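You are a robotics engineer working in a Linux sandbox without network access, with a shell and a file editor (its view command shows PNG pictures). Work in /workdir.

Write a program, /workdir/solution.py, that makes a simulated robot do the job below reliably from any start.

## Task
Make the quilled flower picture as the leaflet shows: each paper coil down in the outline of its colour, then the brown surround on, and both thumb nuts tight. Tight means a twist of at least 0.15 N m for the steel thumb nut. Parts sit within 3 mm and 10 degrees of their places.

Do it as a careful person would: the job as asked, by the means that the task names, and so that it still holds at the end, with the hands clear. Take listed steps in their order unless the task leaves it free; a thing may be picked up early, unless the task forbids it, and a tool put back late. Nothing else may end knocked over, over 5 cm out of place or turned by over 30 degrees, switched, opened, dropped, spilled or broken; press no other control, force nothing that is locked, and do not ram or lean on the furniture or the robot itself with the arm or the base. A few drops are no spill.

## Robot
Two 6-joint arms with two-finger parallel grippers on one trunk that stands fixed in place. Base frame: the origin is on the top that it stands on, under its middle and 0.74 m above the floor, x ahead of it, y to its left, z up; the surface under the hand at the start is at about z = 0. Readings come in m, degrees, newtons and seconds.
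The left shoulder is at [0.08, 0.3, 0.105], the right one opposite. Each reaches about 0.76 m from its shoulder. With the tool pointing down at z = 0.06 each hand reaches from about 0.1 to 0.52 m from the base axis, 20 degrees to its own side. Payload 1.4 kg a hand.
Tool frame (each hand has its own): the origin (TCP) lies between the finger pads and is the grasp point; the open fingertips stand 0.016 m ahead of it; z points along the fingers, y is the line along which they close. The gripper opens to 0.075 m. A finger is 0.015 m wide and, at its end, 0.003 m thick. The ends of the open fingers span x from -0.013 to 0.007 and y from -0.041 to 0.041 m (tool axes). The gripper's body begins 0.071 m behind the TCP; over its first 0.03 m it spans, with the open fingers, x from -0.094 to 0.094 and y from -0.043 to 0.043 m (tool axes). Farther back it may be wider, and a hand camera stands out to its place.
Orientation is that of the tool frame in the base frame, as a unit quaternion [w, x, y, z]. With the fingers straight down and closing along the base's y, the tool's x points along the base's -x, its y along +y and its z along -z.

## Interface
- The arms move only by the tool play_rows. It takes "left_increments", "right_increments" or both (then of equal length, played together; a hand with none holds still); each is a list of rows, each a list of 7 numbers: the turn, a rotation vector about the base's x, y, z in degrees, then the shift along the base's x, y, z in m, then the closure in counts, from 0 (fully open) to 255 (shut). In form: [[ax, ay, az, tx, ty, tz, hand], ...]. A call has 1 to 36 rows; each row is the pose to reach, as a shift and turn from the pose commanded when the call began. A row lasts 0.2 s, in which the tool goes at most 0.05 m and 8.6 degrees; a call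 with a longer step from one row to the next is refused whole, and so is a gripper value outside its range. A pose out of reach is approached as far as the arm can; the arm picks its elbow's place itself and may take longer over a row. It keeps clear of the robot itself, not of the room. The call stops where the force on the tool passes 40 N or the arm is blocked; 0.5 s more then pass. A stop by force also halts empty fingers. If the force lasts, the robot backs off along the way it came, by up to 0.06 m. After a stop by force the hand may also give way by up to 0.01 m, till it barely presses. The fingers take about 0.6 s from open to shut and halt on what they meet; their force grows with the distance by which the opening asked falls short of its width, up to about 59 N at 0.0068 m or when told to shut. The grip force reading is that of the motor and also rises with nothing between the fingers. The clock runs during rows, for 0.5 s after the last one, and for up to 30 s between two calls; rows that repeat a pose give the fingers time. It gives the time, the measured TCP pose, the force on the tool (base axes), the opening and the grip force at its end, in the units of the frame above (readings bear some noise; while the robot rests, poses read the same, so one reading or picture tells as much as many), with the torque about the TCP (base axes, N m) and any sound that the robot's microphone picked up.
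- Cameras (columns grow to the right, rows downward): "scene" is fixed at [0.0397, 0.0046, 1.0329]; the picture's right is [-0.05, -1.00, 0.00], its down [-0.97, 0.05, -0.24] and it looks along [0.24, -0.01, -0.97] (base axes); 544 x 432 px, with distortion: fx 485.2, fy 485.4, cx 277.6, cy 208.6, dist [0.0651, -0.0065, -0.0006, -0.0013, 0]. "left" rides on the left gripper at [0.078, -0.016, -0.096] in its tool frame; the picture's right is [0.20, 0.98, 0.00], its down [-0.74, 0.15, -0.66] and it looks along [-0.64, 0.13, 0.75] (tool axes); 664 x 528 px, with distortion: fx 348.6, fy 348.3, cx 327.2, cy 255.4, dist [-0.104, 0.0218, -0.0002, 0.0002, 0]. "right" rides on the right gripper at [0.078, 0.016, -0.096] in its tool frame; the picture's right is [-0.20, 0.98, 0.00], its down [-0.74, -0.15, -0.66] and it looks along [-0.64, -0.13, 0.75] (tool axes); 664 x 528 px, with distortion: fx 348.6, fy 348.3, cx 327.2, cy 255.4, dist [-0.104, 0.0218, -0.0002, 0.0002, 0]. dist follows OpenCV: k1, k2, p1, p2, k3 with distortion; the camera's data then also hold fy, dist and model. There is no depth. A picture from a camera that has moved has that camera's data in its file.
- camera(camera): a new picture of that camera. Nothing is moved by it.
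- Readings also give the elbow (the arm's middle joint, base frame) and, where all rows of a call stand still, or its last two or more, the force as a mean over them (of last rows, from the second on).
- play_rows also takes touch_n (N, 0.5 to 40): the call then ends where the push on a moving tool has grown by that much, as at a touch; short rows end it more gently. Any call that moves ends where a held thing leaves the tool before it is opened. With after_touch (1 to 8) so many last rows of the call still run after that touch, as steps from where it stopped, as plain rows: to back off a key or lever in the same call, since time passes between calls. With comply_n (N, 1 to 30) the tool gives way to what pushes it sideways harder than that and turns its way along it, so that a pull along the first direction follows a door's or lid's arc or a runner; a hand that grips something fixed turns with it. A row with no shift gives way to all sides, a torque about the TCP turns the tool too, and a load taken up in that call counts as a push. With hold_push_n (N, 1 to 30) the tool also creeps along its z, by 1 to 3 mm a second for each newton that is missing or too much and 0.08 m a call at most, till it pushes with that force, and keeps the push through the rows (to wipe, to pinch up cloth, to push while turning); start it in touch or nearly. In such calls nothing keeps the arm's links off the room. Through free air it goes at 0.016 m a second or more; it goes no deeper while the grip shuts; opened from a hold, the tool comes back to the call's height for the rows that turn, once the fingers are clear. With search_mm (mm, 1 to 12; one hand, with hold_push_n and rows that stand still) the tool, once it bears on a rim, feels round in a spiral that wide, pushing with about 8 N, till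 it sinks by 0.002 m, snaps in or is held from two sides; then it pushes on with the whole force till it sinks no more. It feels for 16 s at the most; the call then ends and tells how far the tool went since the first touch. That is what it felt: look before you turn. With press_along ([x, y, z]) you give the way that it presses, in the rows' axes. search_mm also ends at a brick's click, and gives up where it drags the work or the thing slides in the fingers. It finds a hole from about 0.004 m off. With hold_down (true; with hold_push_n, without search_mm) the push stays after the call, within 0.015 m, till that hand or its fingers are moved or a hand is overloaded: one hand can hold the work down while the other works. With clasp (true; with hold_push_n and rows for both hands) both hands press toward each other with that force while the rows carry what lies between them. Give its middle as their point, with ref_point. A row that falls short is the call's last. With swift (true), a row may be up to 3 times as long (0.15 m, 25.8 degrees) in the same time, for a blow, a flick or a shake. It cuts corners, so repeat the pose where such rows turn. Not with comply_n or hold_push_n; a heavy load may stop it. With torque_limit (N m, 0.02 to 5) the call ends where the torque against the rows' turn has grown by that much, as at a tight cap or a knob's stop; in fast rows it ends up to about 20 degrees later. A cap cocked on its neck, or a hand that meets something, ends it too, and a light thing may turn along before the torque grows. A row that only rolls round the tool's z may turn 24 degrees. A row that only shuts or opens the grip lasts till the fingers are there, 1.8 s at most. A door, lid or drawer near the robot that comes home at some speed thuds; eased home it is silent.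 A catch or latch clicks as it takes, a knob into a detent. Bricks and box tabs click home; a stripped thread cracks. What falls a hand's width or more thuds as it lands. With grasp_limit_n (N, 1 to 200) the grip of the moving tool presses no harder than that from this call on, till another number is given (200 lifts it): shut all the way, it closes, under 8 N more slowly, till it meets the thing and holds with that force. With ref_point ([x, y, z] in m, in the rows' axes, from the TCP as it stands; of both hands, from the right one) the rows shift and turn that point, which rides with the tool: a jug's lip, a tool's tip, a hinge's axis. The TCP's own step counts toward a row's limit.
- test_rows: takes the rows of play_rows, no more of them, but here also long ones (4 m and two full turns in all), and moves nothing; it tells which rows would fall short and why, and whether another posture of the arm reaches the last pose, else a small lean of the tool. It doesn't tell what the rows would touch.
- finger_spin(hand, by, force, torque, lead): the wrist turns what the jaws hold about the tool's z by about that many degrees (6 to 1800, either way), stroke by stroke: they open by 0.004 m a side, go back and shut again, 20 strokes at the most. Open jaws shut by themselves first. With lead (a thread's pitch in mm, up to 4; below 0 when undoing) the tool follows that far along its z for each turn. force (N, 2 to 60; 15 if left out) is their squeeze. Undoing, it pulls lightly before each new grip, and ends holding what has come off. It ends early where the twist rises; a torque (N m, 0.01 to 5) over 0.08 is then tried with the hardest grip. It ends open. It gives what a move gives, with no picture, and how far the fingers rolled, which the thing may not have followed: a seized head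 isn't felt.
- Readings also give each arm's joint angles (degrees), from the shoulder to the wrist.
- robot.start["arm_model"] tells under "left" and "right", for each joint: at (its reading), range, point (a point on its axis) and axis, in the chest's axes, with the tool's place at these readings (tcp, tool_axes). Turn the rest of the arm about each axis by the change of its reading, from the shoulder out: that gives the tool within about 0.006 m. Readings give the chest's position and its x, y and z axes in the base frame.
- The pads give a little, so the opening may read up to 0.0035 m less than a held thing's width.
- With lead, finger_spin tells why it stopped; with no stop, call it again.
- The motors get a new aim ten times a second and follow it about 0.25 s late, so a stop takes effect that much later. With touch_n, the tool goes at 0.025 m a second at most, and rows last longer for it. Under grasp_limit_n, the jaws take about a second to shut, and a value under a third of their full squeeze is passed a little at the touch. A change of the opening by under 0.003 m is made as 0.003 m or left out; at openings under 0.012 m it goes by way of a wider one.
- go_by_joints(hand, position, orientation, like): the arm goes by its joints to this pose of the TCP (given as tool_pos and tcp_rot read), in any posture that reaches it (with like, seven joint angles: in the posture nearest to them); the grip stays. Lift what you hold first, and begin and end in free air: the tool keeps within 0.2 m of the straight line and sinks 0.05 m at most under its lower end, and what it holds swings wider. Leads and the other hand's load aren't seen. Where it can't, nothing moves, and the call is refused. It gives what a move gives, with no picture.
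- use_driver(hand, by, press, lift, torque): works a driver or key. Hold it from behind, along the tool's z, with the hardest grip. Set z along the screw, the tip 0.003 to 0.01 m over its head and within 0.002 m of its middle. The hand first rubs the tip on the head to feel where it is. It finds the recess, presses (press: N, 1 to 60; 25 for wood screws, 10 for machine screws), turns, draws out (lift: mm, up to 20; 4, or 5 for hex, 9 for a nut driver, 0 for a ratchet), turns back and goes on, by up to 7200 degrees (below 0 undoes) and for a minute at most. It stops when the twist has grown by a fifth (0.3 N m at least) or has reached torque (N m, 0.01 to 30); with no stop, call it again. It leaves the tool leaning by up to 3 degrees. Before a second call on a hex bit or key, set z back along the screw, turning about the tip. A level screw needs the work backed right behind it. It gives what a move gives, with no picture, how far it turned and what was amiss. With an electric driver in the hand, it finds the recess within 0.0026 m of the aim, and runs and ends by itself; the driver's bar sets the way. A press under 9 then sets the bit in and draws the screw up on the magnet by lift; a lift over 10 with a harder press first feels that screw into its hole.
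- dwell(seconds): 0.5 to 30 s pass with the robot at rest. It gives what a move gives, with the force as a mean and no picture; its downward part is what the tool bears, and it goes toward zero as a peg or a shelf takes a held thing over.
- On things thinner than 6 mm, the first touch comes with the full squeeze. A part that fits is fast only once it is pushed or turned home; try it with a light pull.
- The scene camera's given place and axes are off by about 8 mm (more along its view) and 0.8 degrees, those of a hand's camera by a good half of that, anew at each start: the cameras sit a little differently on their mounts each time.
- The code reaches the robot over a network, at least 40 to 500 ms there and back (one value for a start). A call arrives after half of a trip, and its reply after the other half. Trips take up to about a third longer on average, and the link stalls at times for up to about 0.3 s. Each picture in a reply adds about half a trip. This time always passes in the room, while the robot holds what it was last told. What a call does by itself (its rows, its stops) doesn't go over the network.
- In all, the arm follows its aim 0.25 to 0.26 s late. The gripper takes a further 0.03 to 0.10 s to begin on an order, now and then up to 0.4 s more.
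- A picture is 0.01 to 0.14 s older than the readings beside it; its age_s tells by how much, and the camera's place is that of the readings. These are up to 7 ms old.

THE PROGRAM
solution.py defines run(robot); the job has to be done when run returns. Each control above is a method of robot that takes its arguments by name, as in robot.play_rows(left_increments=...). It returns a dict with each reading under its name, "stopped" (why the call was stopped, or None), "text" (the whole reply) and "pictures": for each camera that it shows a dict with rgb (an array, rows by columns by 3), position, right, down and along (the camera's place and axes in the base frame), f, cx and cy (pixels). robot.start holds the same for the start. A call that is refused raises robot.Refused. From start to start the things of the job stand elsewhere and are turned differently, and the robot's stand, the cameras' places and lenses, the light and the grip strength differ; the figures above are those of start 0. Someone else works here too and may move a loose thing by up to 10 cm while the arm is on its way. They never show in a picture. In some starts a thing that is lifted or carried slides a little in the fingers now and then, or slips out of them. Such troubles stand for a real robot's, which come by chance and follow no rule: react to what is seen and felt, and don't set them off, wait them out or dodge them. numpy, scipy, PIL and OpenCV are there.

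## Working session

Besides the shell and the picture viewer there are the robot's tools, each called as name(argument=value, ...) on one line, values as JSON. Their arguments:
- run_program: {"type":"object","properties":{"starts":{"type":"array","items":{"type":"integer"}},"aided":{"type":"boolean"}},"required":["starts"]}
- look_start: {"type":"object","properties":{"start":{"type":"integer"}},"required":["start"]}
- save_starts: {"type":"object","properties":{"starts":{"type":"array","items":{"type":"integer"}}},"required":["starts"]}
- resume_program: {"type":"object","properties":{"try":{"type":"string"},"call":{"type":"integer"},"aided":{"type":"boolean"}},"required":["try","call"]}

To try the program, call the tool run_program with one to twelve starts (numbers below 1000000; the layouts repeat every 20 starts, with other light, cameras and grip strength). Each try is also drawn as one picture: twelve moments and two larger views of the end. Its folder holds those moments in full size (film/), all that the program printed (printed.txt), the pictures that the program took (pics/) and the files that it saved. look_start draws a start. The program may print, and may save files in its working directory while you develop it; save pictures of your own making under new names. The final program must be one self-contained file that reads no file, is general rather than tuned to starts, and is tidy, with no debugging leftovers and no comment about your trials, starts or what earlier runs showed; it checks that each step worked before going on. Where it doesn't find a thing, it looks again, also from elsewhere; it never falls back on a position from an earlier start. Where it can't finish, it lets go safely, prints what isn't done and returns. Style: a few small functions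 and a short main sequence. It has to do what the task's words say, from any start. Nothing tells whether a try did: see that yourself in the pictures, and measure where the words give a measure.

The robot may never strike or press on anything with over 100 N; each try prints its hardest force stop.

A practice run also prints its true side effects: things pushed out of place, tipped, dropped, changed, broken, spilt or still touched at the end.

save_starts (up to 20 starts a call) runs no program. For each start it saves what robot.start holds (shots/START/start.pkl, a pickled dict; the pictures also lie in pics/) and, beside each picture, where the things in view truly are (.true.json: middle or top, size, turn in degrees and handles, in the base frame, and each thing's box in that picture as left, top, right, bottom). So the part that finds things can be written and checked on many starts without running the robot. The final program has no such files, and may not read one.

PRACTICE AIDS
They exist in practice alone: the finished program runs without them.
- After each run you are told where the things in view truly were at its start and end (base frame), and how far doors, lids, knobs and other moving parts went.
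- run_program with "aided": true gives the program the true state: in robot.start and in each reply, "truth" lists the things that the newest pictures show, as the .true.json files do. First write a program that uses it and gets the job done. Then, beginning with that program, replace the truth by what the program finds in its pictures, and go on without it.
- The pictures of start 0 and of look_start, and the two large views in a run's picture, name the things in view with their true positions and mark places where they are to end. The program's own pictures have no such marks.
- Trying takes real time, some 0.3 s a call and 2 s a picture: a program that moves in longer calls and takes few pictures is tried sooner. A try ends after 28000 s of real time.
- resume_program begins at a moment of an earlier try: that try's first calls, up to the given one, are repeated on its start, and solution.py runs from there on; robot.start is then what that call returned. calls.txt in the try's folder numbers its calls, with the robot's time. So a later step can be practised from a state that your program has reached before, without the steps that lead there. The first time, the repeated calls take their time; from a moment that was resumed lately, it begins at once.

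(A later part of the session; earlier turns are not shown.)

run_program(starts=[361,362,364,365,366,367,368,370,373,375,377,379])

```text
start 361: the program ran to its end; ended at 2018 s after 893 calls; force stops 0; side effects: none; picture: runs/040_start361/film.png
truly, at the start (base frame, m): centre coil middle [0.189, -0.074, 0.009], turned 66.0 degrees; petal coil middle [0.193, -0.155, 0.011], turned 33.0 degrees; petal coil middle [0.41, -0.258, 0.025], turned -59.0 degrees; petal coil middle [0.28, -0.024, 0.025], turned 173.0 degrees; petal coil middle [0.51, -0.203, 0.025], turned -115.0 degrees; petal coil middle [0.451, -0.283, 0.011], turned -26.0 degrees; leaf coil middle [0.436, -0.05, 0.025], turned 0.0 degrees; bud coil middle [0.204, -0.229, 0.009], turned 89.0 degrees; leaf coil middle [0.356, -0.103, 0.025], turned 81.0 degrees; bud coil middle [0.539, -0.042, 0.025], turned 13.0 degrees; picture surround middle [0.335, 0.4, 0.03], turned -90.0 degrees; steel thumb nut middle [0.481, 0.284, 0.023], turned -69.0 degrees; steel thumb nut middle [0.534, 0.188, 0.023], turned -180.0 degrees; quilling board middle [0.38, 0.135, 0.013], turned -90.0 degrees; picture panel middle [0.335, 0.135, 0.034], turned -90.0 degrees; quilling leaflet middle [0.664, 0.051, 0.133], turned -91.0 degrees
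truly, at the end (base frame, m): centre coil middle [0.356, 0.136, 0.037], turned 31.0 degrees; petal coil middle [0.397, 0.137, 0.037], turned 0.0 degrees; petal coil middle [0.368, 0.096, 0.037], turned -71.0 degrees; petal coil middle [0.322, 0.112, 0.037], turned -144.0 degrees; petal coil middle [0.322, 0.16, 0.037], turned 144.0 degrees; petal coil middle [0.368, 0.175, 0.037], turned 72.0 degrees; leaf coil middle [0.274, 0.167, 0.037], turned 70.0 degrees; bud coil middle [0.311, 0.201, 0.037], turned -151.0 degrees; leaf coil middle [0.275, 0.105, 0.037], turned 110.0 degrees; bud coil middle [0.312, 0.07, 0.037], turned -93.0 degrees; picture surround middle [0.336, 0.136, 0.034], turned -90.0 degrees; steel thumb nut middle [0.335, 0.239, 0.047], turned 166.0 degrees; steel thumb nut middle [0.336, 0.033, 0.047], turned 144.0 degrees; orange t-shirt middle [0.394, 0.707, 0.038], its own corners (two of the hem, then the upper outer ends) [[0.35, 0.722, 0.005], [0.405, 0.725, 0.005], [0.493, 0.726, 0.005], [0.349, 0.655, 0.005]], the middle of its top edge [0.424, 0.705, 0.061], 19% lying open; grey shirt tray middle [0.4, 0.715, 0.043], turned -90.0 degrees; picture panel middle [0.336, 0.136, 0.034], turned -90.0 degrees
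Setback: the right arm stopped: stopped in row 6 (right hand): the held thing left the tool; the commanded pose is now the measured one
Setback: the blue part is not where it was
Setback: the surround has slid in the fingers
The picture is finished.

start 362: the program ran to its end; ended at 1577 s after 789 calls; force stops 0; side effects: none; picture: runs/040_start362/film.png
truly, at the start (base frame, m): centre coil middle [0.179, -0.087, 0.025], turned 81.0 degrees; petal coil middle [0.129, -0.168, 0.009], turned -91.0 degrees; petal coil middle [0.291, -0.196, 0.025], turned -147.0 degrees; petal coil middle [0.25, -0.071, 0.025], turned 175.0 degrees; petal coil middle [0.487, -0.208, 0.025], turned 53.0 degrees; petal coil middle [0.442, -0.298, 0.025], turned -170.0 degrees; leaf coil middle [0.408, -0.134, 0.025], turned -131.0 degrees; bud coil middle [0.211, -0.331, 0.009], turned 0.0 degrees; leaf coil middle [0.306, -0.308, 0.025], turned 45.0 degrees; bud coil middle [0.443, -0.012, 0.025], turned -120.0 degrees; picture surround middle [0.285, 0.35, 0.03], turned -90.0 degrees; steel thumb nut middle [0.351, -0.084, 0.023], turned 41.0 degrees; steel thumb nut middle [0.479, 0.19, 0.023], turned 132.0 degrees; quilling board middle [0.33, 0.085, 0.013], turned -90.0 degrees; picture panel middle [0.285, 0.085, 0.034], turned -90.0 degrees; quilling leaflet middle [0.613, 0.1, 0.133], turned -90.0 degrees
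truly, at the end (base frame, m): centre coil middle [0.305, 0.085, 0.037], turned -28.0 degrees; petal coil middle [0.348, 0.086, 0.037], turned 1.0 degrees; petal coil middle [0.319, 0.046, 0.037], turned -71.0 degrees; petal coil middle [0.272, 0.06, 0.037], turned -143.0 degrees; petal coil middle [0.272, 0.108, 0.037], turned 146.0 degrees; petal coil middle [0.318, 0.124, 0.037], turned 73.0 degrees; leaf coil middle [0.225, 0.053, 0.037], turned -69.0 degrees; bud coil middle [0.26, 0.15, 0.037], turned -149.0 degrees; leaf coil middle [0.224, 0.114, 0.037], turned 70.0 degrees; bud coil middle [0.263, 0.018, 0.037], turned -3.0 degrees; picture surround middle [0.286, 0.084, 0.034], turned -89.0 degrees; steel thumb nut middle [0.287, -0.018, 0.047], turned -5.0 degrees; steel thumb nut middle [0.284, 0.188, 0.047], turned -145.0 degrees; orange t-shirt middle [0.344, 0.657, 0.038], its own corners (two of the hem, then the upper outer ends) [[0.3, 0.672, 0.005], [0.355, 0.675, 0.005], [0.443, 0.676, 0.005], [0.299, 0.605, 0.005]], the middle of its top edge [0.374, 0.655, 0.061], 19% lying open; grey shirt tray middle [0.35, 0.665, 0.043], turned -90.0 degrees; picture panel middle [0.286, 0.085, 0.034], turned -89.0 degrees
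Setback: the yellow part is not where it was
The picture is finished.

start 364: the program ran to its end; ended at 1499 s after 692 calls; force stops 0; side effects: none; picture: runs/040_start364/film.png
truly, at the start (base frame, m): centre coil middle [0.178, -0.007, 0.009], turned 70.0 degrees; petal coil middle [0.225, -0.348, 0.025], turned -6.0 degrees; petal coil middle [0.496, -0.216, 0.025], turned -153.0 degrees; petal coil middle [0.192, -0.136, 0.009], turned -71.0 degrees; petal coil middle [0.345, -0.218, 0.025], turned -147.0 degrees; petal coil middle [0.358, -0.349, 0.025], turned 78.0 degrees; leaf coil middle [0.414, -0.167, 0.025], turned 47.0 degrees; bud coil middle [0.183, -0.25, 0.009], turned -106.0 degrees; leaf coil middle [0.501, -0.347, 0.025], turned -50.0 degrees; bud coil middle [0.513, -0.011, 0.025], turned 120.0 degrees; picture surround middle [0.335, 0.3, 0.03], turned -90.0 degrees; steel thumb nut middle [0.515, -0.09, 0.023], turned 2.0 degrees; steel thumb nut middle [0.473, 0.141, 0.023], turned 71.0 degrees; quilling board middle [0.38, 0.035, 0.013], turned -90.0 degrees; picture panel middle [0.335, 0.035, 0.034], turned -90.0 degrees; orange t-shirt middle [0.394, 0.607, 0.038], its own corners (two of the hem, then the upper outer ends) [[0.35, 0.622, 0.005], [0.405, 0.625, 0.005], [0.493, 0.626, 0.005], [0.349, 0.555, 0.005]], the middle of its top edge [0.424, 0.605, 0.061], 19% lying open
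truly, at the end (base frame, m): centre coil middle [0.355, 0.035, 0.037], turned 148.0 degrees; petal coil middle [0.396, 0.034, 0.037], turned -1.0 degrees; petal coil middle [0.367, -0.005, 0.037], turned -73.0 degrees; petal coil middle [0.321, 0.011, 0.037], turned -145.0 degrees; petal coil middle [0.322, 0.06, 0.037], turned 143.0 degrees; petal coil middle [0.369, 0.074, 0.037], turned 71.0 degrees; leaf coil middle [0.274, 0.005, 0.037], turned 108.0 degrees; bud coil middle [0.312, 0.101, 0.037], turned 108.0 degrees; leaf coil middle [0.274, 0.068, 0.037], turned 69.0 degrees; bud coil middle [0.31, -0.03, 0.037], turned 147.0 degrees; picture surround middle [0.335, 0.034, 0.034], turned -91.0 degrees; steel thumb nut middle [0.333, -0.068, 0.047], turned -118.0 degrees; steel thumb nut middle [0.337, 0.138, 0.047], turned -76.0 degrees; orange t-shirt middle [0.394, 0.607, 0.038], its own corners (two of the hem, then the upper outer ends) [[0.35, 0.622, 0.005], [0.405, 0.625, 0.005], [0.493, 0.626, 0.005], [0.349, 0.555, 0.005]], the middle of its top edge [0.424, 0.605, 0.061], 19% lying open; grey shirt tray middle [0.4, 0.615, 0.043], turned -90.0 degrees
The picture is finished.

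start 365: the program ran to its end; ended at 1505 s after 756 calls; force stops 0; side effects: none; picture: runs/040_start365/film.png
truly, at the start (base frame, m): centre coil middle [0.199, -0.158, 0.009], turned -169.0 degrees; petal coil middle [0.185, -0.324, 0.009], turned -140.0 degrees; petal coil middle [0.41, -0.379, 0.011], turned 162.0 degrees; petal coil middle [0.264, -0.146, 0.025], turned -153.0 degrees; petal coil middle [0.357, -0.355, 0.025], turned 117.0 degrees; petal coil middle [0.34, -0.21, 0.025], turned 170.0 degrees; leaf coil middle [0.44, -0.179, 0.025], turned -77.0 degrees; bud coil middle [0.188, -0.234, 0.009], turned -75.0 degrees; leaf coil middle [0.48, -0.319, 0.025], turned -144.0 degrees; bud coil middle [0.505, -0.058, 0.025], turned 147.0 degrees; picture surround middle [0.335, 0.3, 0.03], turned -90.0 degrees; steel thumb nut middle [0.528, -0.102, 0.023], turned 30.0 degrees; steel thumb nut middle [0.472, 0.114, 0.023], turned -165.0 degrees; quilling board middle [0.38, 0.035, 0.013], turned -90.0 degrees; picture panel middle [0.335, 0.035, 0.034], turned -90.0 degrees; orange t-shirt middle [0.394, 0.607, 0.038], its own corners (two of the hem, then the upper outer ends) [[0.35, 0.622, 0.005], [0.405, 0.625, 0.005], [0.493, 0.626, 0.005], [0.349, 0.555, 0.005]], the middle of its top edge [0.424, 0.605, 0.061], 19% lying open
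truly, at the end (base frame, m): centre coil middle [0.355, 0.035, 0.037], turned -38.0 degrees; petal coil middle [0.396, 0.034, 0.037], turned -1.0 degrees; petal coil middle [0.367, -0.005, 0.037], turned -73.0 degrees; petal coil middle [0.321, 0.012, 0.037], turned -145.0 degrees; petal coil middle [0.322, 0.06, 0.037], turned 142.0 degrees; petal coil middle [0.369, 0.074, 0.037], turned 70.0 degrees; leaf coil middle [0.273, 0.006, 0.037], turned -72.0 degrees; bud coil middle [0.313, 0.102, 0.037], turned -116.0 degrees; leaf coil middle [0.274, 0.068, 0.037], turned -112.0 degrees; bud coil middle [0.309, -0.03, 0.037], turned 115.0 degrees; picture surround middle [0.335, 0.035, 0.034], turned -92.0 degrees; steel thumb nut middle [0.332, -0.068, 0.047], turned 48.0 degrees; steel thumb nut middle [0.338, 0.138, 0.047], turned 167.0 degrees; orange t-shirt middle [0.394, 0.607, 0.038], its own corners (two of the hem, then the upper outer ends) [[0.35, 0.622, 0.005], [0.405, 0.625, 0.005], [0.493, 0.626, 0.005], [0.349, 0.555, 0.005]], the middle of its top edge [0.424, 0.605, 0.061], 19% lying open; grey shirt tray middle [0.4, 0.615, 0.043], turned -90.0 degrees
The picture is finished.

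start 366: the program ran to its end; ended at 1654 s after 754 calls; force stops 0; side effects: none; picture: runs/040_start366/film.png
truly, at the start (base frame, m): centre coil middle [0.339, -0.115, 0.025], turned -127.0 degrees; petal coil middle [0.273, -0.34, 0.025], turned 176.0 degrees; petal coil middle [0.333, -0.401, 0.009], turned -18.0 degrees; petal coil middle [0.189, 0.02, 0.009], turned 100.0 degrees; petal coil middle [0.342, -0.182, 0.025], turned 31.0 degrees; petal coil middle [0.468, -0.345, 0.025], turned 151.0 degrees; leaf coil middle [0.467, -0.132, 0.025], turned 108.0 degrees; bud coil middle [0.191, -0.215, 0.009], turned 124.0 degrees; leaf coil middle [0.47, -0.263, 0.025], turned 172.0 degrees; bud coil middle [0.531, 0.106, 0.025], turned 178.0 degrees; picture surround middle [0.335, 0.3, 0.03], turned -90.0 degrees; steel thumb nut middle [0.519, -0.096, 0.023], turned 12.0 degrees; steel thumb nut middle [0.517, 0.017, 0.023], turned -108.0 degrees; quilling board middle [0.38, 0.035, 0.013], turned -90.0 degrees; picture panel middle [0.335, 0.035, 0.034], turned -90.0 degrees; orange t-shirt middle [0.394, 0.607, 0.038], its own corners (two of the hem, then the upper outer ends) [[0.35, 0.622, 0.005], [0.405, 0.625, 0.005], [0.493, 0.626, 0.005], [0.349, 0.555, 0.005]], the middle of its top edge [0.424, 0.605, 0.061], 19% lying open
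truly, at the end (base frame, m): centre coil middle [0.354, 0.035, 0.037], turned -37.0 degrees; petal coil middle [0.396, 0.034, 0.037], turned -1.0 degrees; petal coil middle [0.367, -0.005, 0.037], turned -73.0 degrees; petal coil middle [0.321, 0.011, 0.037], turned -145.0 degrees; petal coil middle [0.321, 0.059, 0.037], turned 143.0 degrees; petal coil middle [0.368, 0.074, 0.037], turned 71.0 degrees; leaf coil middle [0.273, 0.005, 0.037], turned 108.0 degrees; bud coil middle [0.31, -0.031, 0.037], turned 147.0 degrees; leaf coil middle [0.274, 0.067, 0.037], turned -111.0 degrees; bud coil middle [0.312, 0.101, 0.037], turned -155.0 degrees; picture surround middle [0.334, 0.036, 0.034], turned -91.0 degrees; steel thumb nut middle [0.333, -0.068, 0.047], turned -98.0 degrees; steel thumb nut middle [0.336, 0.138, 0.047], turned -136.0 degrees; orange t-shirt middle [0.394, 0.607, 0.038], its own corners (two of the hem, then the upper outer ends) [[0.35, 0.622, 0.005], [0.405, 0.625, 0.005], [0.493, 0.626, 0.005], [0.349, 0.555, 0.005]], the middle of its top edge [0.424, 0.605, 0.061], 19% lying open; grey shirt tray middle [0.4, 0.615, 0.043], turned -90.0 degrees
Setback: the right arm stopped: out of reach
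Setback: the part isn't properly between the fingers
The picture is finished.

start 367: the program ran to its end; ended at 1463 s after 743 calls; force stops 0; side effects: none; picture: runs/040_start367/film.png
truly, at the start (base frame, m): centre coil middle [0.176, -0.003, 0.009], turned -139.0 degrees; petal coil middle [0.27, -0.065, 0.025], turned -50.0 degrees; petal coil middle [0.538, -0.063, 0.025], turned -38.0 degrees; petal coil middle [0.28, 0.008, 0.025], turned 48.0 degrees; petal coil middle [0.48, -0.043, 0.025], turned 77.0 degrees; petal coil middle [0.328, -0.133, 0.025], turned -92.0 degrees; leaf coil middle [0.393, -0.033, 0.025], turned 170.0 degrees; bud coil middle [0.206, -0.105, 0.009], turned 90.0 degrees; leaf coil middle [0.488, -0.158, 0.025], turned -95.0 degrees; bud coil middle [0.494, 0.077, 0.025], turned 118.0 degrees; picture surround middle [0.335, 0.45, 0.03], turned -90.0 degrees; steel thumb nut middle [0.525, 0.024, 0.023], turned -68.0 degrees; steel thumb nut middle [0.54, 0.24, 0.023], turned 113.0 degrees; quilling board middle [0.38, 0.185, 0.013], turned -90.0 degrees; picture panel middle [0.335, 0.185, 0.034], turned -90.0 degrees; quilling leaflet middle [0.665, 0.185, 0.133], turned -90.0 degrees
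truly, at the end (base frame, m): centre coil middle [0.355, 0.186, 0.037], turned 160.0 degrees; petal coil middle [0.396, 0.188, 0.037], turned 3.0 degrees; petal coil middle [0.37, 0.147, 0.037], turned -69.0 degrees; petal coil middle [0.323, 0.16, 0.037], turned -141.0 degrees; petal coil middle [0.32, 0.209, 0.037], turned 147.0 degrees; petal coil middle [0.366, 0.226, 0.037], turned 75.0 degrees; leaf coil middle [0.276, 0.152, 0.037], turned 113.0 degrees; bud coil middle [0.308, 0.25, 0.037], turned -180.0 degrees; leaf coil middle [0.273, 0.213, 0.037], turned -107.0 degrees; bud coil middle [0.314, 0.118, 0.037], turned 121.0 degrees; picture surround middle [0.336, 0.185, 0.034], turned -88.0 degrees; steel thumb nut middle [0.34, 0.082, 0.047], turned -90.0 degrees; steel thumb nut middle [0.331, 0.288, 0.047], turned 108.0 degrees; picture panel middle [0.335, 0.185, 0.034], turned -88.0 degrees; orange t-shirt middle [0.394, 0.757, 0.038], its own corners (two of the hem, then the upper outer ends) [[0.35, 0.772, 0.005], [0.405, 0.775, 0.005], [0.493, 0.776, 0.005], [0.349, 0.705, 0.005]], the middle of its top edge [0.424, 0.755, 0.061], 19% lying open; grey shirt tray middle [0.4, 0.765, 0.043], turned -90.0 degrees
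The picture is finished.

start 368: the program ran to its end; ended at 1936 s after 969 calls; force stops 0; side effects: none; picture: runs/040_start368/film.png
truly, at the start (base frame, m): centre coil middle [0.241, -0.107, 0.025], turned -161.0 degrees; petal coil middle [0.178, -0.161, 0.009], turned -160.0 degrees; petal coil middle [0.393, -0.349, 0.009], turned -10.0 degrees; petal coil middle [0.347, -0.117, 0.025], turned -119.0 degrees; petal coil middle [0.447, -0.18, 0.025], turned 163.0 degrees; petal coil middle [0.368, -0.26, 0.025], turned -128.0 degrees; leaf coil middle [0.519, -0.119, 0.025], turned -79.0 degrees; bud coil middle [0.203, -0.312, 0.009], turned 90.0 degrees; leaf coil middle [0.501, -0.238, 0.025], turned -68.0 degrees; bud coil middle [0.423, -0.09, 0.025], turned 116.0 degrees; picture surround middle [0.335, 0.35, 0.03], turned -90.0 degrees; steel thumb nut middle [0.483, 0.059, 0.023], turned -70.0 degrees; steel thumb nut middle [0.482, -0.036, 0.023], turned 147.0 degrees; quilling board middle [0.38, 0.085, 0.013], turned -90.0 degrees; picture panel middle [0.335, 0.085, 0.034], turned -90.0 degrees; quilling leaflet middle [0.671, 0.09, 0.133], turned -89.0 degrees
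truly, at the end (base frame, m): centre coil middle [0.356, 0.086, 0.037], turned 128.0 degrees; petal coil middle [0.397, 0.086, 0.037], turned 0.0 degrees; petal coil middle [0.369, 0.047, 0.037], turned -72.0 degrees; petal coil middle [0.322, 0.061, 0.037], turned -143.0 degrees; petal coil middle [0.323, 0.11, 0.037], turned 144.0 degrees; petal coil middle [0.368, 0.125, 0.037], turned 72.0 degrees; leaf coil middle [0.275, 0.055, 0.037], turned -69.0 degrees; bud coil middle [0.311, 0.151, 0.037], turned -32.0 degrees; leaf coil middle [0.274, 0.116, 0.037], turned 70.0 degrees; bud coil middle [0.312, 0.019, 0.037], turned 90.0 degrees; picture surround middle [0.336, 0.085, 0.034], turned -89.0 degrees; steel thumb nut middle [0.335, 0.189, 0.047], turned 15.0 degrees; steel thumb nut middle [0.336, -0.017, 0.047], turned 133.0 degrees; orange t-shirt middle [0.394, 0.657, 0.038], its own corners (two of the hem, then the upper outer ends) [[0.35, 0.672, 0.005], [0.405, 0.675, 0.005], [0.493, 0.676, 0.005], [0.349, 0.605, 0.005]], the middle of its top edge [0.424, 0.655, 0.061], 19% lying open; grey shirt tray middle [0.4, 0.665, 0.043], turned -90.0 degrees
Setback: the yellow part is not where it was
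Setback: the part isn't properly between the fingers
Setback: the orange part is not where it was
Setback: the orange part is not where it was
Setback: the orange part is not where it was
Setback: the orange part is not where it was
Setback: the orange part is not where it was
Setback: the orange part is not where it was
Setback: the orange part is not where it was
Setback: the orange part is not where it was
Setback: the orange part is not where it was
Setback: the orange part is not where it was
Setback: the orange part is not where it was
Setback: the right arm stopped: out of reach
The picture is finished.

start 370: the program ran to its end; ended at 1318 s after 666 calls; force stops 0; side effects: none; picture: runs/040_start370/film.png
truly, at the start (base frame, m): centre coil middle [0.175, -0.109, 0.009], turned 175.0 degrees; petal coil middle [0.232, -0.33, 0.025], turned -95.0 degrees; petal coil middle [0.441, -0.197, 0.025], turned -177.0 degrees; petal coil middle [0.261, -0.16, 0.025], turned -41.0 degrees; petal coil middle [0.523, -0.233, 0.025], turned -56.0 degrees; petal coil middle [0.518, -0.292, 0.025], turned 51.0 degrees; leaf coil middle [0.42, -0.14, 0.025], turned -20.0 degrees; bud coil middle [0.183, -0.297, 0.009], turned -104.0 degrees; leaf coil middle [0.331, -0.219, 0.025], turned -106.0 degrees; bud coil middle [0.522, -0.162, 0.025], turned -117.0 degrees; picture surround middle [0.335, 0.3, 0.03], turned -90.0 degrees; steel thumb nut middle [0.52, -0.086, 0.023], turned 60.0 degrees; steel thumb nut middle [0.477, 0.187, 0.023], turned 125.0 degrees; quilling board middle [0.38, 0.035, 0.013], turned -90.0 degrees; picture panel middle [0.335, 0.035, 0.034], turned -90.0 degrees; orange t-shirt middle [0.394, 0.607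, 0.038], its own corners (two of the hem, then the upper outer ends) [[0.35, 0.622, 0.005], [0.405, 0.625, 0.005], [0.493, 0.626, 0.005], [0.349, 0.555, 0.005]], the middle of its top edge [0.424, 0.605, 0.061], 19% lying open
truly, at the end (base frame, m): centre coil middle [0.355, 0.034, 0.037], turned -107.0 degrees; petal coil middle [0.396, 0.034, 0.037], turned -1.0 degrees; petal coil middle [0.367, -0.005, 0.037], turned -73.0 degrees; petal coil middle [0.32, 0.011, 0.037], turned -145.0 degrees; petal coil middle [0.322, 0.06, 0.037], turned 143.0 degrees; petal coil middle [0.369, 0.074, 0.037], turned 71.0 degrees; leaf coil middle [0.273, 0.005, 0.037], turned 108.0 degrees; bud coil middle [0.312, 0.101, 0.037], turned 106.0 degrees; leaf coil middle [0.274, 0.067, 0.037], turned -111.0 degrees; bud coil middle [0.309, -0.03, 0.037], turned 173.0 degrees; picture surround middle [0.335, 0.034, 0.034], turned -91.0 degrees; steel thumb nut middle [0.332, -0.068, 0.047], turned 28.0 degrees; steel thumb nut middle [0.337, 0.138, 0.047], turned 97.0 degrees; orange t-shirt middle [0.394, 0.607, 0.038], its own corners (two of the hem, then the upper outer ends) [[0.35, 0.622, 0.005], [0.405, 0.625, 0.005], [0.493, 0.626, 0.005], [0.349, 0.555, 0.005]], the middle of its top edge [0.424, 0.605, 0.061], 19% lying open; grey shirt tray middle [0.4, 0.615, 0.043], turned -90.0 degrees
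The picture is finished.

start 373: the program ran to its end; ended at 1800 s after 822 calls; force stops 0; side effects: none; picture: runs/040_start373/film.png
truly, at the start (base frame, m): centre coil middle [0.181, 0.129, 0.009], turned -129.0 degrees; petal coil middle [0.168, -0.168, 0.009], turned 156.0 degrees; petal coil middle [0.47, -0.282, 0.011], turned 170.0 degrees; petal coil middle [0.201, -0.041, 0.009], turned 114.0 degrees; petal coil middle [0.4, -0.161, 0.025], turned -42.0 degrees; petal coil middle [0.395, -0.261, 0.025], turned 51.0 degrees; leaf coil middle [0.478, -0.002, 0.025], turned -109.0 degrees; bud coil middle [0.172, -0.221, 0.009], turned 154.0 degrees; leaf coil middle [0.495, -0.191, 0.025], turned 128.0 degrees; bud coil middle [0.422, -0.082, 0.025], turned -124.0 degrees; picture surround middle [0.335, 0.4, 0.03], turned -90.0 degrees; steel thumb nut middle [0.473, 0.198, 0.023], turned -100.0 degrees; steel thumb nut middle [0.492, 0.067, 0.023], turned 101.0 degrees; quilling board middle [0.38, 0.135, 0.013], turned -90.0 degrees; picture panel middle [0.335, 0.135, 0.034], turned -90.0 degrees; quilling leaflet middle [0.669, 0.115, 0.133], turned -92.0 degrees
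truly, at the end (base frame, m): centre coil middle [0.356, 0.134, 0.037], turned -114.0 degrees; petal coil middle [0.397, 0.135, 0.037], turned 1.0 degrees; petal coil middle [0.369, 0.096, 0.037], turned -71.0 degrees; petal coil middle [0.323, 0.11, 0.037], turned -143.0 degrees; petal coil middle [0.321, 0.159, 0.037], turned 145.0 degrees; petal coil middle [0.368, 0.174, 0.037], turned 73.0 degrees; leaf coil middle [0.275, 0.103, 0.037], turned 111.0 degrees; bud coil middle [0.311, 0.2, 0.037], turned -151.0 degrees; leaf coil middle [0.275, 0.165, 0.037], turned -109.0 degrees; bud coil middle [0.312, 0.068, 0.037], turned 79.0 degrees; picture surround middle [0.336, 0.134, 0.034], turned -89.0 degrees; steel thumb nut middle [0.334, 0.238, 0.047], turned -138.0 degrees; steel thumb nut middle [0.337, 0.032, 0.047], turned 168.0 degrees; orange t-shirt middle [0.394, 0.707, 0.038], its own corners (two of the hem, then the upper outer ends) [[0.35, 0.722, 0.005], [0.405, 0.725, 0.005], [0.493, 0.726, 0.005], [0.349, 0.655, 0.005]], the middle of its top edge [0.424, 0.705, 0.061], 19% lying open; grey shirt tray middle [0.4, 0.715, 0.043], turned -90.0 degrees; picture panel middle [0.336, 0.135, 0.034], turned -89.0 degrees
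Setback: the part isn't properly between the fingers
Setback: the purple part is not where it was
The picture is finished.

start 375: the program ran to its end; ended at 1646 s after 782 calls; force stops 0; side effects: none; picture: runs/040_start375/film.png
truly, at the start (base frame, m): centre coil middle [0.354, -0.034, 0.025], turned 177.0 degrees; petal coil middle [0.183, -0.153, 0.009], turned -119.0 degrees; petal coil middle [0.509, -0.159, 0.025], turned -157.0 degrees; petal coil middle [0.202, -0.047, 0.009], turned 114.0 degrees; petal coil middle [0.409, -0.176, 0.025], turned 49.0 degrees; petal coil middle [0.438, -0.249, 0.025], turned -162.0 degrees; leaf coil middle [0.483, 0.135, 0.025], turned 148.0 degrees; bud coil middle [0.224, -0.282, 0.009], turned -1.0 degrees; leaf coil middle [0.498, -0.215, 0.025], turned 71.0 degrees; bud coil middle [0.499, -0.048, 0.025], turned 108.0 degrees; picture surround middle [0.335, 0.4, 0.03], turned -90.0 degrees; steel thumb nut middle [0.48, 0.288, 0.023], turned 71.0 degrees; steel thumb nut middle [0.511, 0.047, 0.023], turned 78.0 degrees; quilling board middle [0.38, 0.135, 0.013], turned -90.0 degrees; picture panel middle [0.335, 0.135, 0.034], turned -90.0 degrees; quilling leaflet middle [0.666, 0.108, 0.133], turned -92.0 degrees
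truly, at the end (base frame, m): centre coil middle [0.356, 0.136, 0.037], turned 82.0 degrees; petal coil middle [0.397, 0.136, 0.037], turned 1.0 degrees; petal coil middle [0.369, 0.096, 0.037], turned -71.0 degrees; petal coil middle [0.322, 0.111, 0.037], turned -143.0 degrees; petal coil middle [0.322, 0.16, 0.037], turned 144.0 degrees; petal coil middle [0.368, 0.175, 0.037], turned 72.0 degrees; leaf coil middle [0.274, 0.104, 0.037], turned 109.0 degrees; bud coil middle [0.311, 0.201, 0.037], turned 60.0 degrees; leaf coil middle [0.275, 0.165, 0.037], turned 70.0 degrees; bud coil middle [0.312, 0.069, 0.037], turned -178.0 degrees; picture surround middle [0.336, 0.135, 0.034], turned -90.0 degrees; steel thumb nut middle [0.335, 0.238, 0.047], turned -39.0 degrees; steel thumb nut middle [0.337, 0.032, 0.047], turned 29.0 degrees; orange t-shirt middle [0.394, 0.707, 0.038], its own corners (two of the hem, then the upper outer ends) [[0.35, 0.722, 0.005], [0.405, 0.725, 0.005], [0.493, 0.726, 0.005], [0.349, 0.655, 0.005]], the middle of its top edge [0.424, 0.705, 0.061], 19% lying open; grey shirt tray middle [0.4, 0.715, 0.043], turned -90.0 degrees; picture panel middle [0.336, 0.135, 0.034], turned -90.0 degrees
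The picture is finished.

start 377: the program ran to its end; ended at 1384 s after 670 calls; force stops 0; side effects: none; picture: runs/040_start377/film.png
truly, at the start (base frame, m): centre coil middle [0.237, -0.156, 0.025], turned -123.0 degrees; petal coil middle [0.237, -0.209, 0.025], turned -58.0 degrees; petal coil middle [0.505, -0.294, 0.025], turned -47.0 degrees; petal coil middle [0.34, -0.14, 0.025], turned 70.0 degrees; petal coil middle [0.425, -0.284, 0.025], turned -4.0 degrees; petal coil middle [0.34, -0.21, 0.025], turned 170.0 degrees; leaf coil middle [0.476, 0.149, 0.025], turned -101.0 degrees; bud coil middle [0.23, -0.261, 0.025], turned 173.0 degrees; leaf coil middle [0.508, -0.24, 0.025], turned -6.0 degrees; bud coil middle [0.489, -0.071, 0.025], turned 43.0 degrees; picture surround middle [0.335, 0.3, 0.03], turned -90.0 degrees; steel thumb nut middle [0.502, 0.049, 0.023], turned 88.0 degrees; steel thumb nut middle [0.514, -0.138, 0.023], turned -45.0 degrees; quilling board middle [0.38, 0.035, 0.013], turned -90.0 degrees; picture panel middle [0.335, 0.035, 0.034], turned -90.0 degrees; orange t-shirt middle [0.394, 0.607, 0.038], its own corners (two of the hem, then the upper outer ends) [[0.35, 0.622, 0.005], [0.405, 0.625, 0.005], [0.493, 0.626, 0.005], [0.349, 0.555, 0.005]], the middle of its top edge [0.424, 0.605, 0.061], 19% lying open
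truly, at the end (base frame, m): centre coil middle [0.355, 0.034, 0.037], turned -6.0 degrees; petal coil middle [0.396, 0.034, 0.037], turned 0.0 degrees; petal coil middle [0.367, -0.005, 0.037], turned -72.0 degrees; petal coil middle [0.321, 0.011, 0.037], turned -144.0 degrees; petal coil middle [0.321, 0.059, 0.037], turned 144.0 degrees; petal coil middle [0.367, 0.073, 0.037], turned 72.0 degrees; leaf coil middle [0.273, 0.005, 0.037], turned -70.0 degrees; bud coil middle [0.311, 0.1, 0.037], turned -39.0 degrees; leaf coil middle [0.273, 0.066, 0.037], turned 69.0 degrees; bud coil middle [0.31, -0.031, 0.037], turned -65.0 degrees; picture surround middle [0.335, 0.034, 0.034], turned -90.0 degrees; steel thumb nut middle [0.335, 0.137, 0.047], turned 123.0 degrees; steel thumb nut middle [0.333, -0.069, 0.047], turned -57.0 degrees; orange t-shirt middle [0.394, 0.607, 0.038], its own corners (two of the hem, then the upper outer ends) [[0.35, 0.622, 0.005], [0.405, 0.625, 0.005], [0.493, 0.626, 0.005], [0.349, 0.555, 0.005]], the middle of its top edge [0.424, 0.605, 0.061], 19% lying open; grey shirt tray middle [0.4, 0.615, 0.043], turned -90.0 degrees
The picture is finished.

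start 379: the program ran to its end; ended at 1761 s after 826 calls; force stops 0; side effects: none; picture: runs/040_start379/film.png
truly, at the start (base frame, m): centre coil middle [0.182, -0.175, 0.009], turned 140.0 degrees; petal coil middle [0.197, -0.394, 0.011], turned -115.0 degrees; petal coil middle [0.379, -0.392, 0.025], turned -50.0 degrees; petal coil middle [0.346, -0.218, 0.025], turned 156.0 degrees; petal coil middle [0.453, -0.322, 0.025], turned -123.0 degrees; petal coil middle [0.581, -0.313, 0.009], turned -78.0 degrees; leaf coil middle [0.517, 0.065, 0.025], turned 126.0 degrees; bud coil middle [0.2, -0.291, 0.009], turned -30.0 degrees; leaf coil middle [0.457, -0.404, 0.025], turned -13.0 degrees; bud coil middle [0.54, -0.138, 0.025], turned 91.0 degrees; picture surround middle [0.335, 0.25, 0.03], turned -90.0 degrees; steel thumb nut middle [0.484, -0.128, 0.023], turned -127.0 degrees; steel thumb nut middle [0.529, -0.237, 0.023], turned -21.0 degrees; orange t-shirt middle [0.394, 0.557, 0.038], its own corners (two of the hem, then the upper outer ends) [[0.35, 0.572, 0.005], [0.405, 0.575, 0.005], [0.493, 0.576, 0.005], [0.349, 0.505, 0.005]], the middle of its top edge [0.424, 0.555, 0.061], 19% lying open; grey shirt tray middle [0.4, 0.565, 0.043], turned -90.0 degrees; picture panel middle [0.335, -0.015, 0.034], turned -90.0 degrees
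truly, at the end (base frame, m): centre coil middle [0.355, -0.016, 0.037], turned -145.0 degrees; petal coil middle [0.397, -0.017, 0.037], turned -2.0 degrees; petal coil middle [0.366, -0.055, 0.037], turned -74.0 degrees; petal coil middle [0.321, -0.039, 0.037], turned -146.0 degrees; petal coil middle [0.322, 0.01, 0.037], turned 143.0 degrees; petal coil middle [0.369, 0.023, 0.037], turned 70.0 degrees; leaf coil middle [0.273, -0.044, 0.037], turned 108.0 degrees; bud coil middle [0.313, 0.051, 0.037], turned -67.0 degrees; leaf coil middle [0.275, 0.017, 0.037], turned 69.0 degrees; bud coil middle [0.309, -0.08, 0.037], turned 174.0 degrees; picture surround middle [0.335, -0.016, 0.034], turned -92.0 degrees; steel thumb nut middle [0.338, 0.088, 0.047], turned -125.0 degrees; steel thumb nut middle [0.332, -0.118, 0.047], turned -131.0 degrees; orange t-shirt middle [0.394, 0.557, 0.038], its own corners (two of the hem, then the upper outer ends) [[0.35, 0.572, 0.005], [0.405, 0.575, 0.005], [0.493, 0.576, 0.005], [0.349, 0.505, 0.005]], the middle of its top edge [0.424, 0.555, 0.061], 19% lying open; grey shirt tray middle [0.4, 0.565, 0.043], turned -90.0 degrees
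Setback: the left arm stopped: stopped in row 19 (left hand): the held thing left the tool; the commanded pose is now the measured one
Setback: the purple part is not where it was
The picture is finished.
```

```bash
cd /workdir && cmp solution.py final_v3.py && echo same; ls runs/040_start368 runs/040_start368/film | tr '\n' ' '; python - <<'E'
import cv2,glob,numpy as np
ims=[]
for d in sorted(glob.glob('runs/040_start*')):
    f=sorted(glob.glob(d+'/pics/*.png'),key=lambda f:int(f.split('/')[-1].split('_')[0]))
    f=[x for x in f if 'scene' not in x][-3]
    a=cv2.resize(cv2.imread(f),None,fx=.55,fy=.55,interpolation=cv2.INTER_AREA); cv2.putText(a,d[-3:],(4,280),0,.7,(0,0,255),2); ims.append(a)
cv2.imwrite('v/a.png',np.vstack([np.hstack(ims[i:i+4]) for i in (0,4,8)]))
E
grep -c . runs/040_start368/calls.txt; for d in runs/040_start*; do grep -ci "torque" $d/calls.txt; done | tr '\n' ' '; head -3 runs/040_start368/calls.txt
```

```text
same
runs/040_start368: calls.txt film film.png pics printed.txt solution.py  runs/040_start368/film: 00_0s.png 01_61s.png 02_174s.png 03_323s.png 04_448s.png 05_623s.png 06_793s.png 07_1097s.png 08_1275s.png 09_1431s.png 10_1683s.png 11_1936s.png 969
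0 0 0 0 0 0 0 0 0 0 0 0 1 1.1 s dwell
2 1.3 s camera
3 6.0 s play_rows
```

View /workdir/v/a.png

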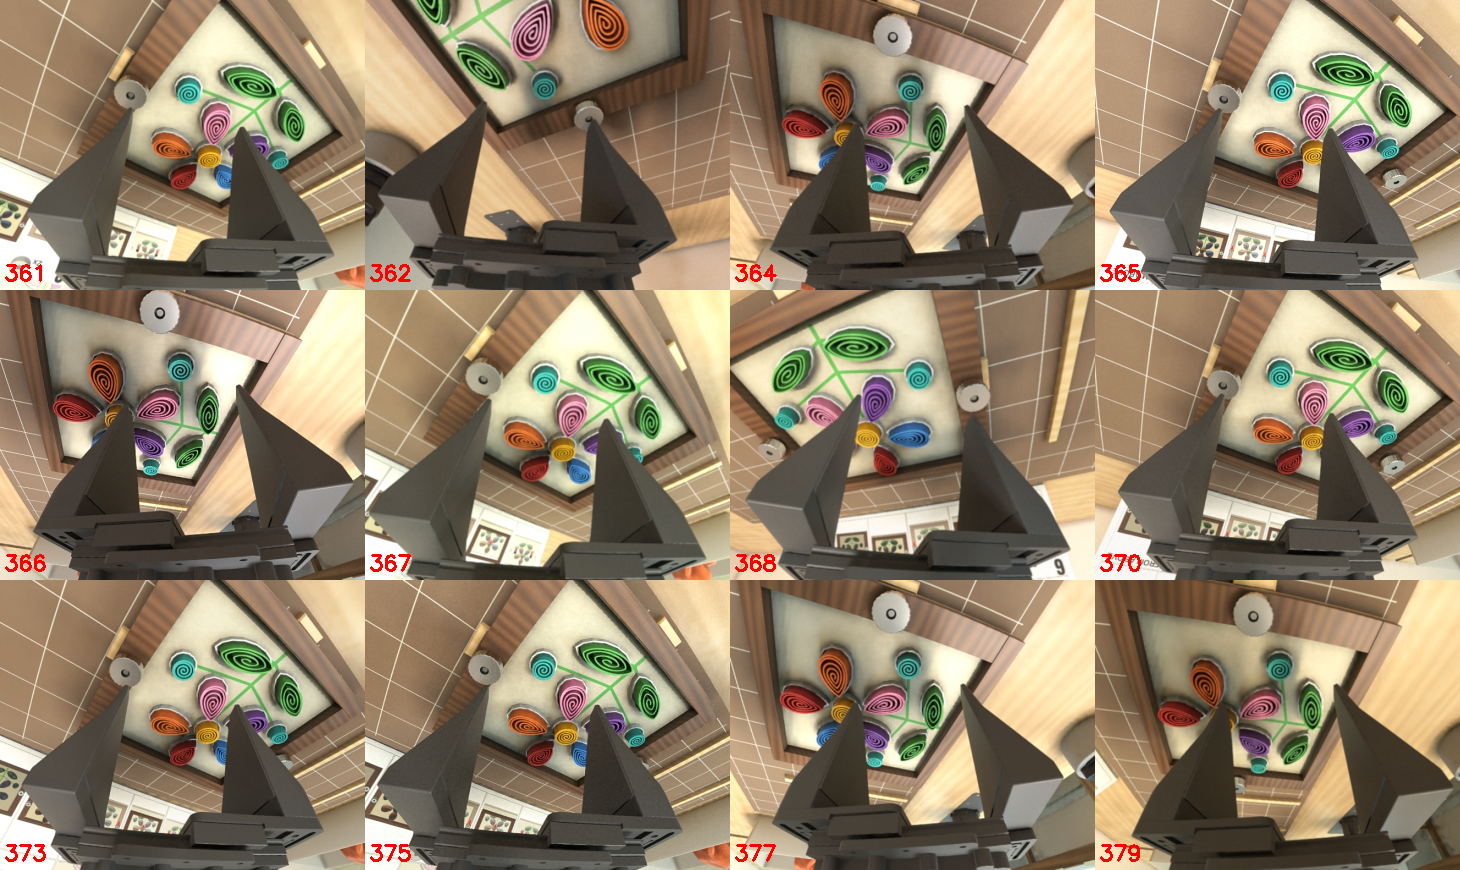

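View /workdir/runs/040_start368/film.png

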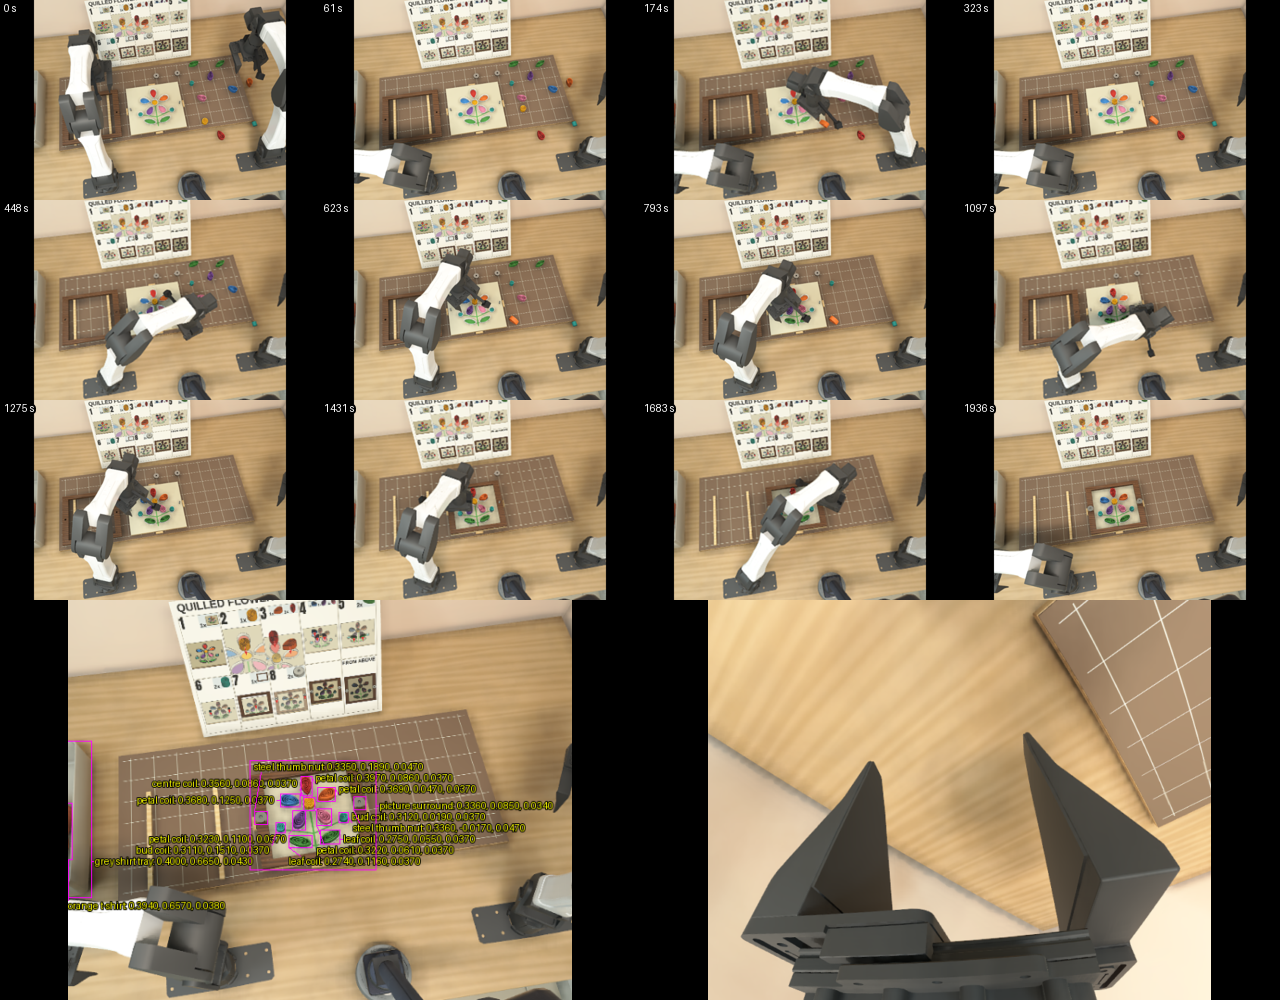

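```bash
cd /workdir && cmp solution.py final_v3.py && echo same && python3 -m py_compile solution.py && echo compiles && wc -l solution.py && grep -nE "open\(|pickle|truth|imwrite|np\.load|np\.save" solution.py | head
```

```text
same
compiles
1953 solution.py
```

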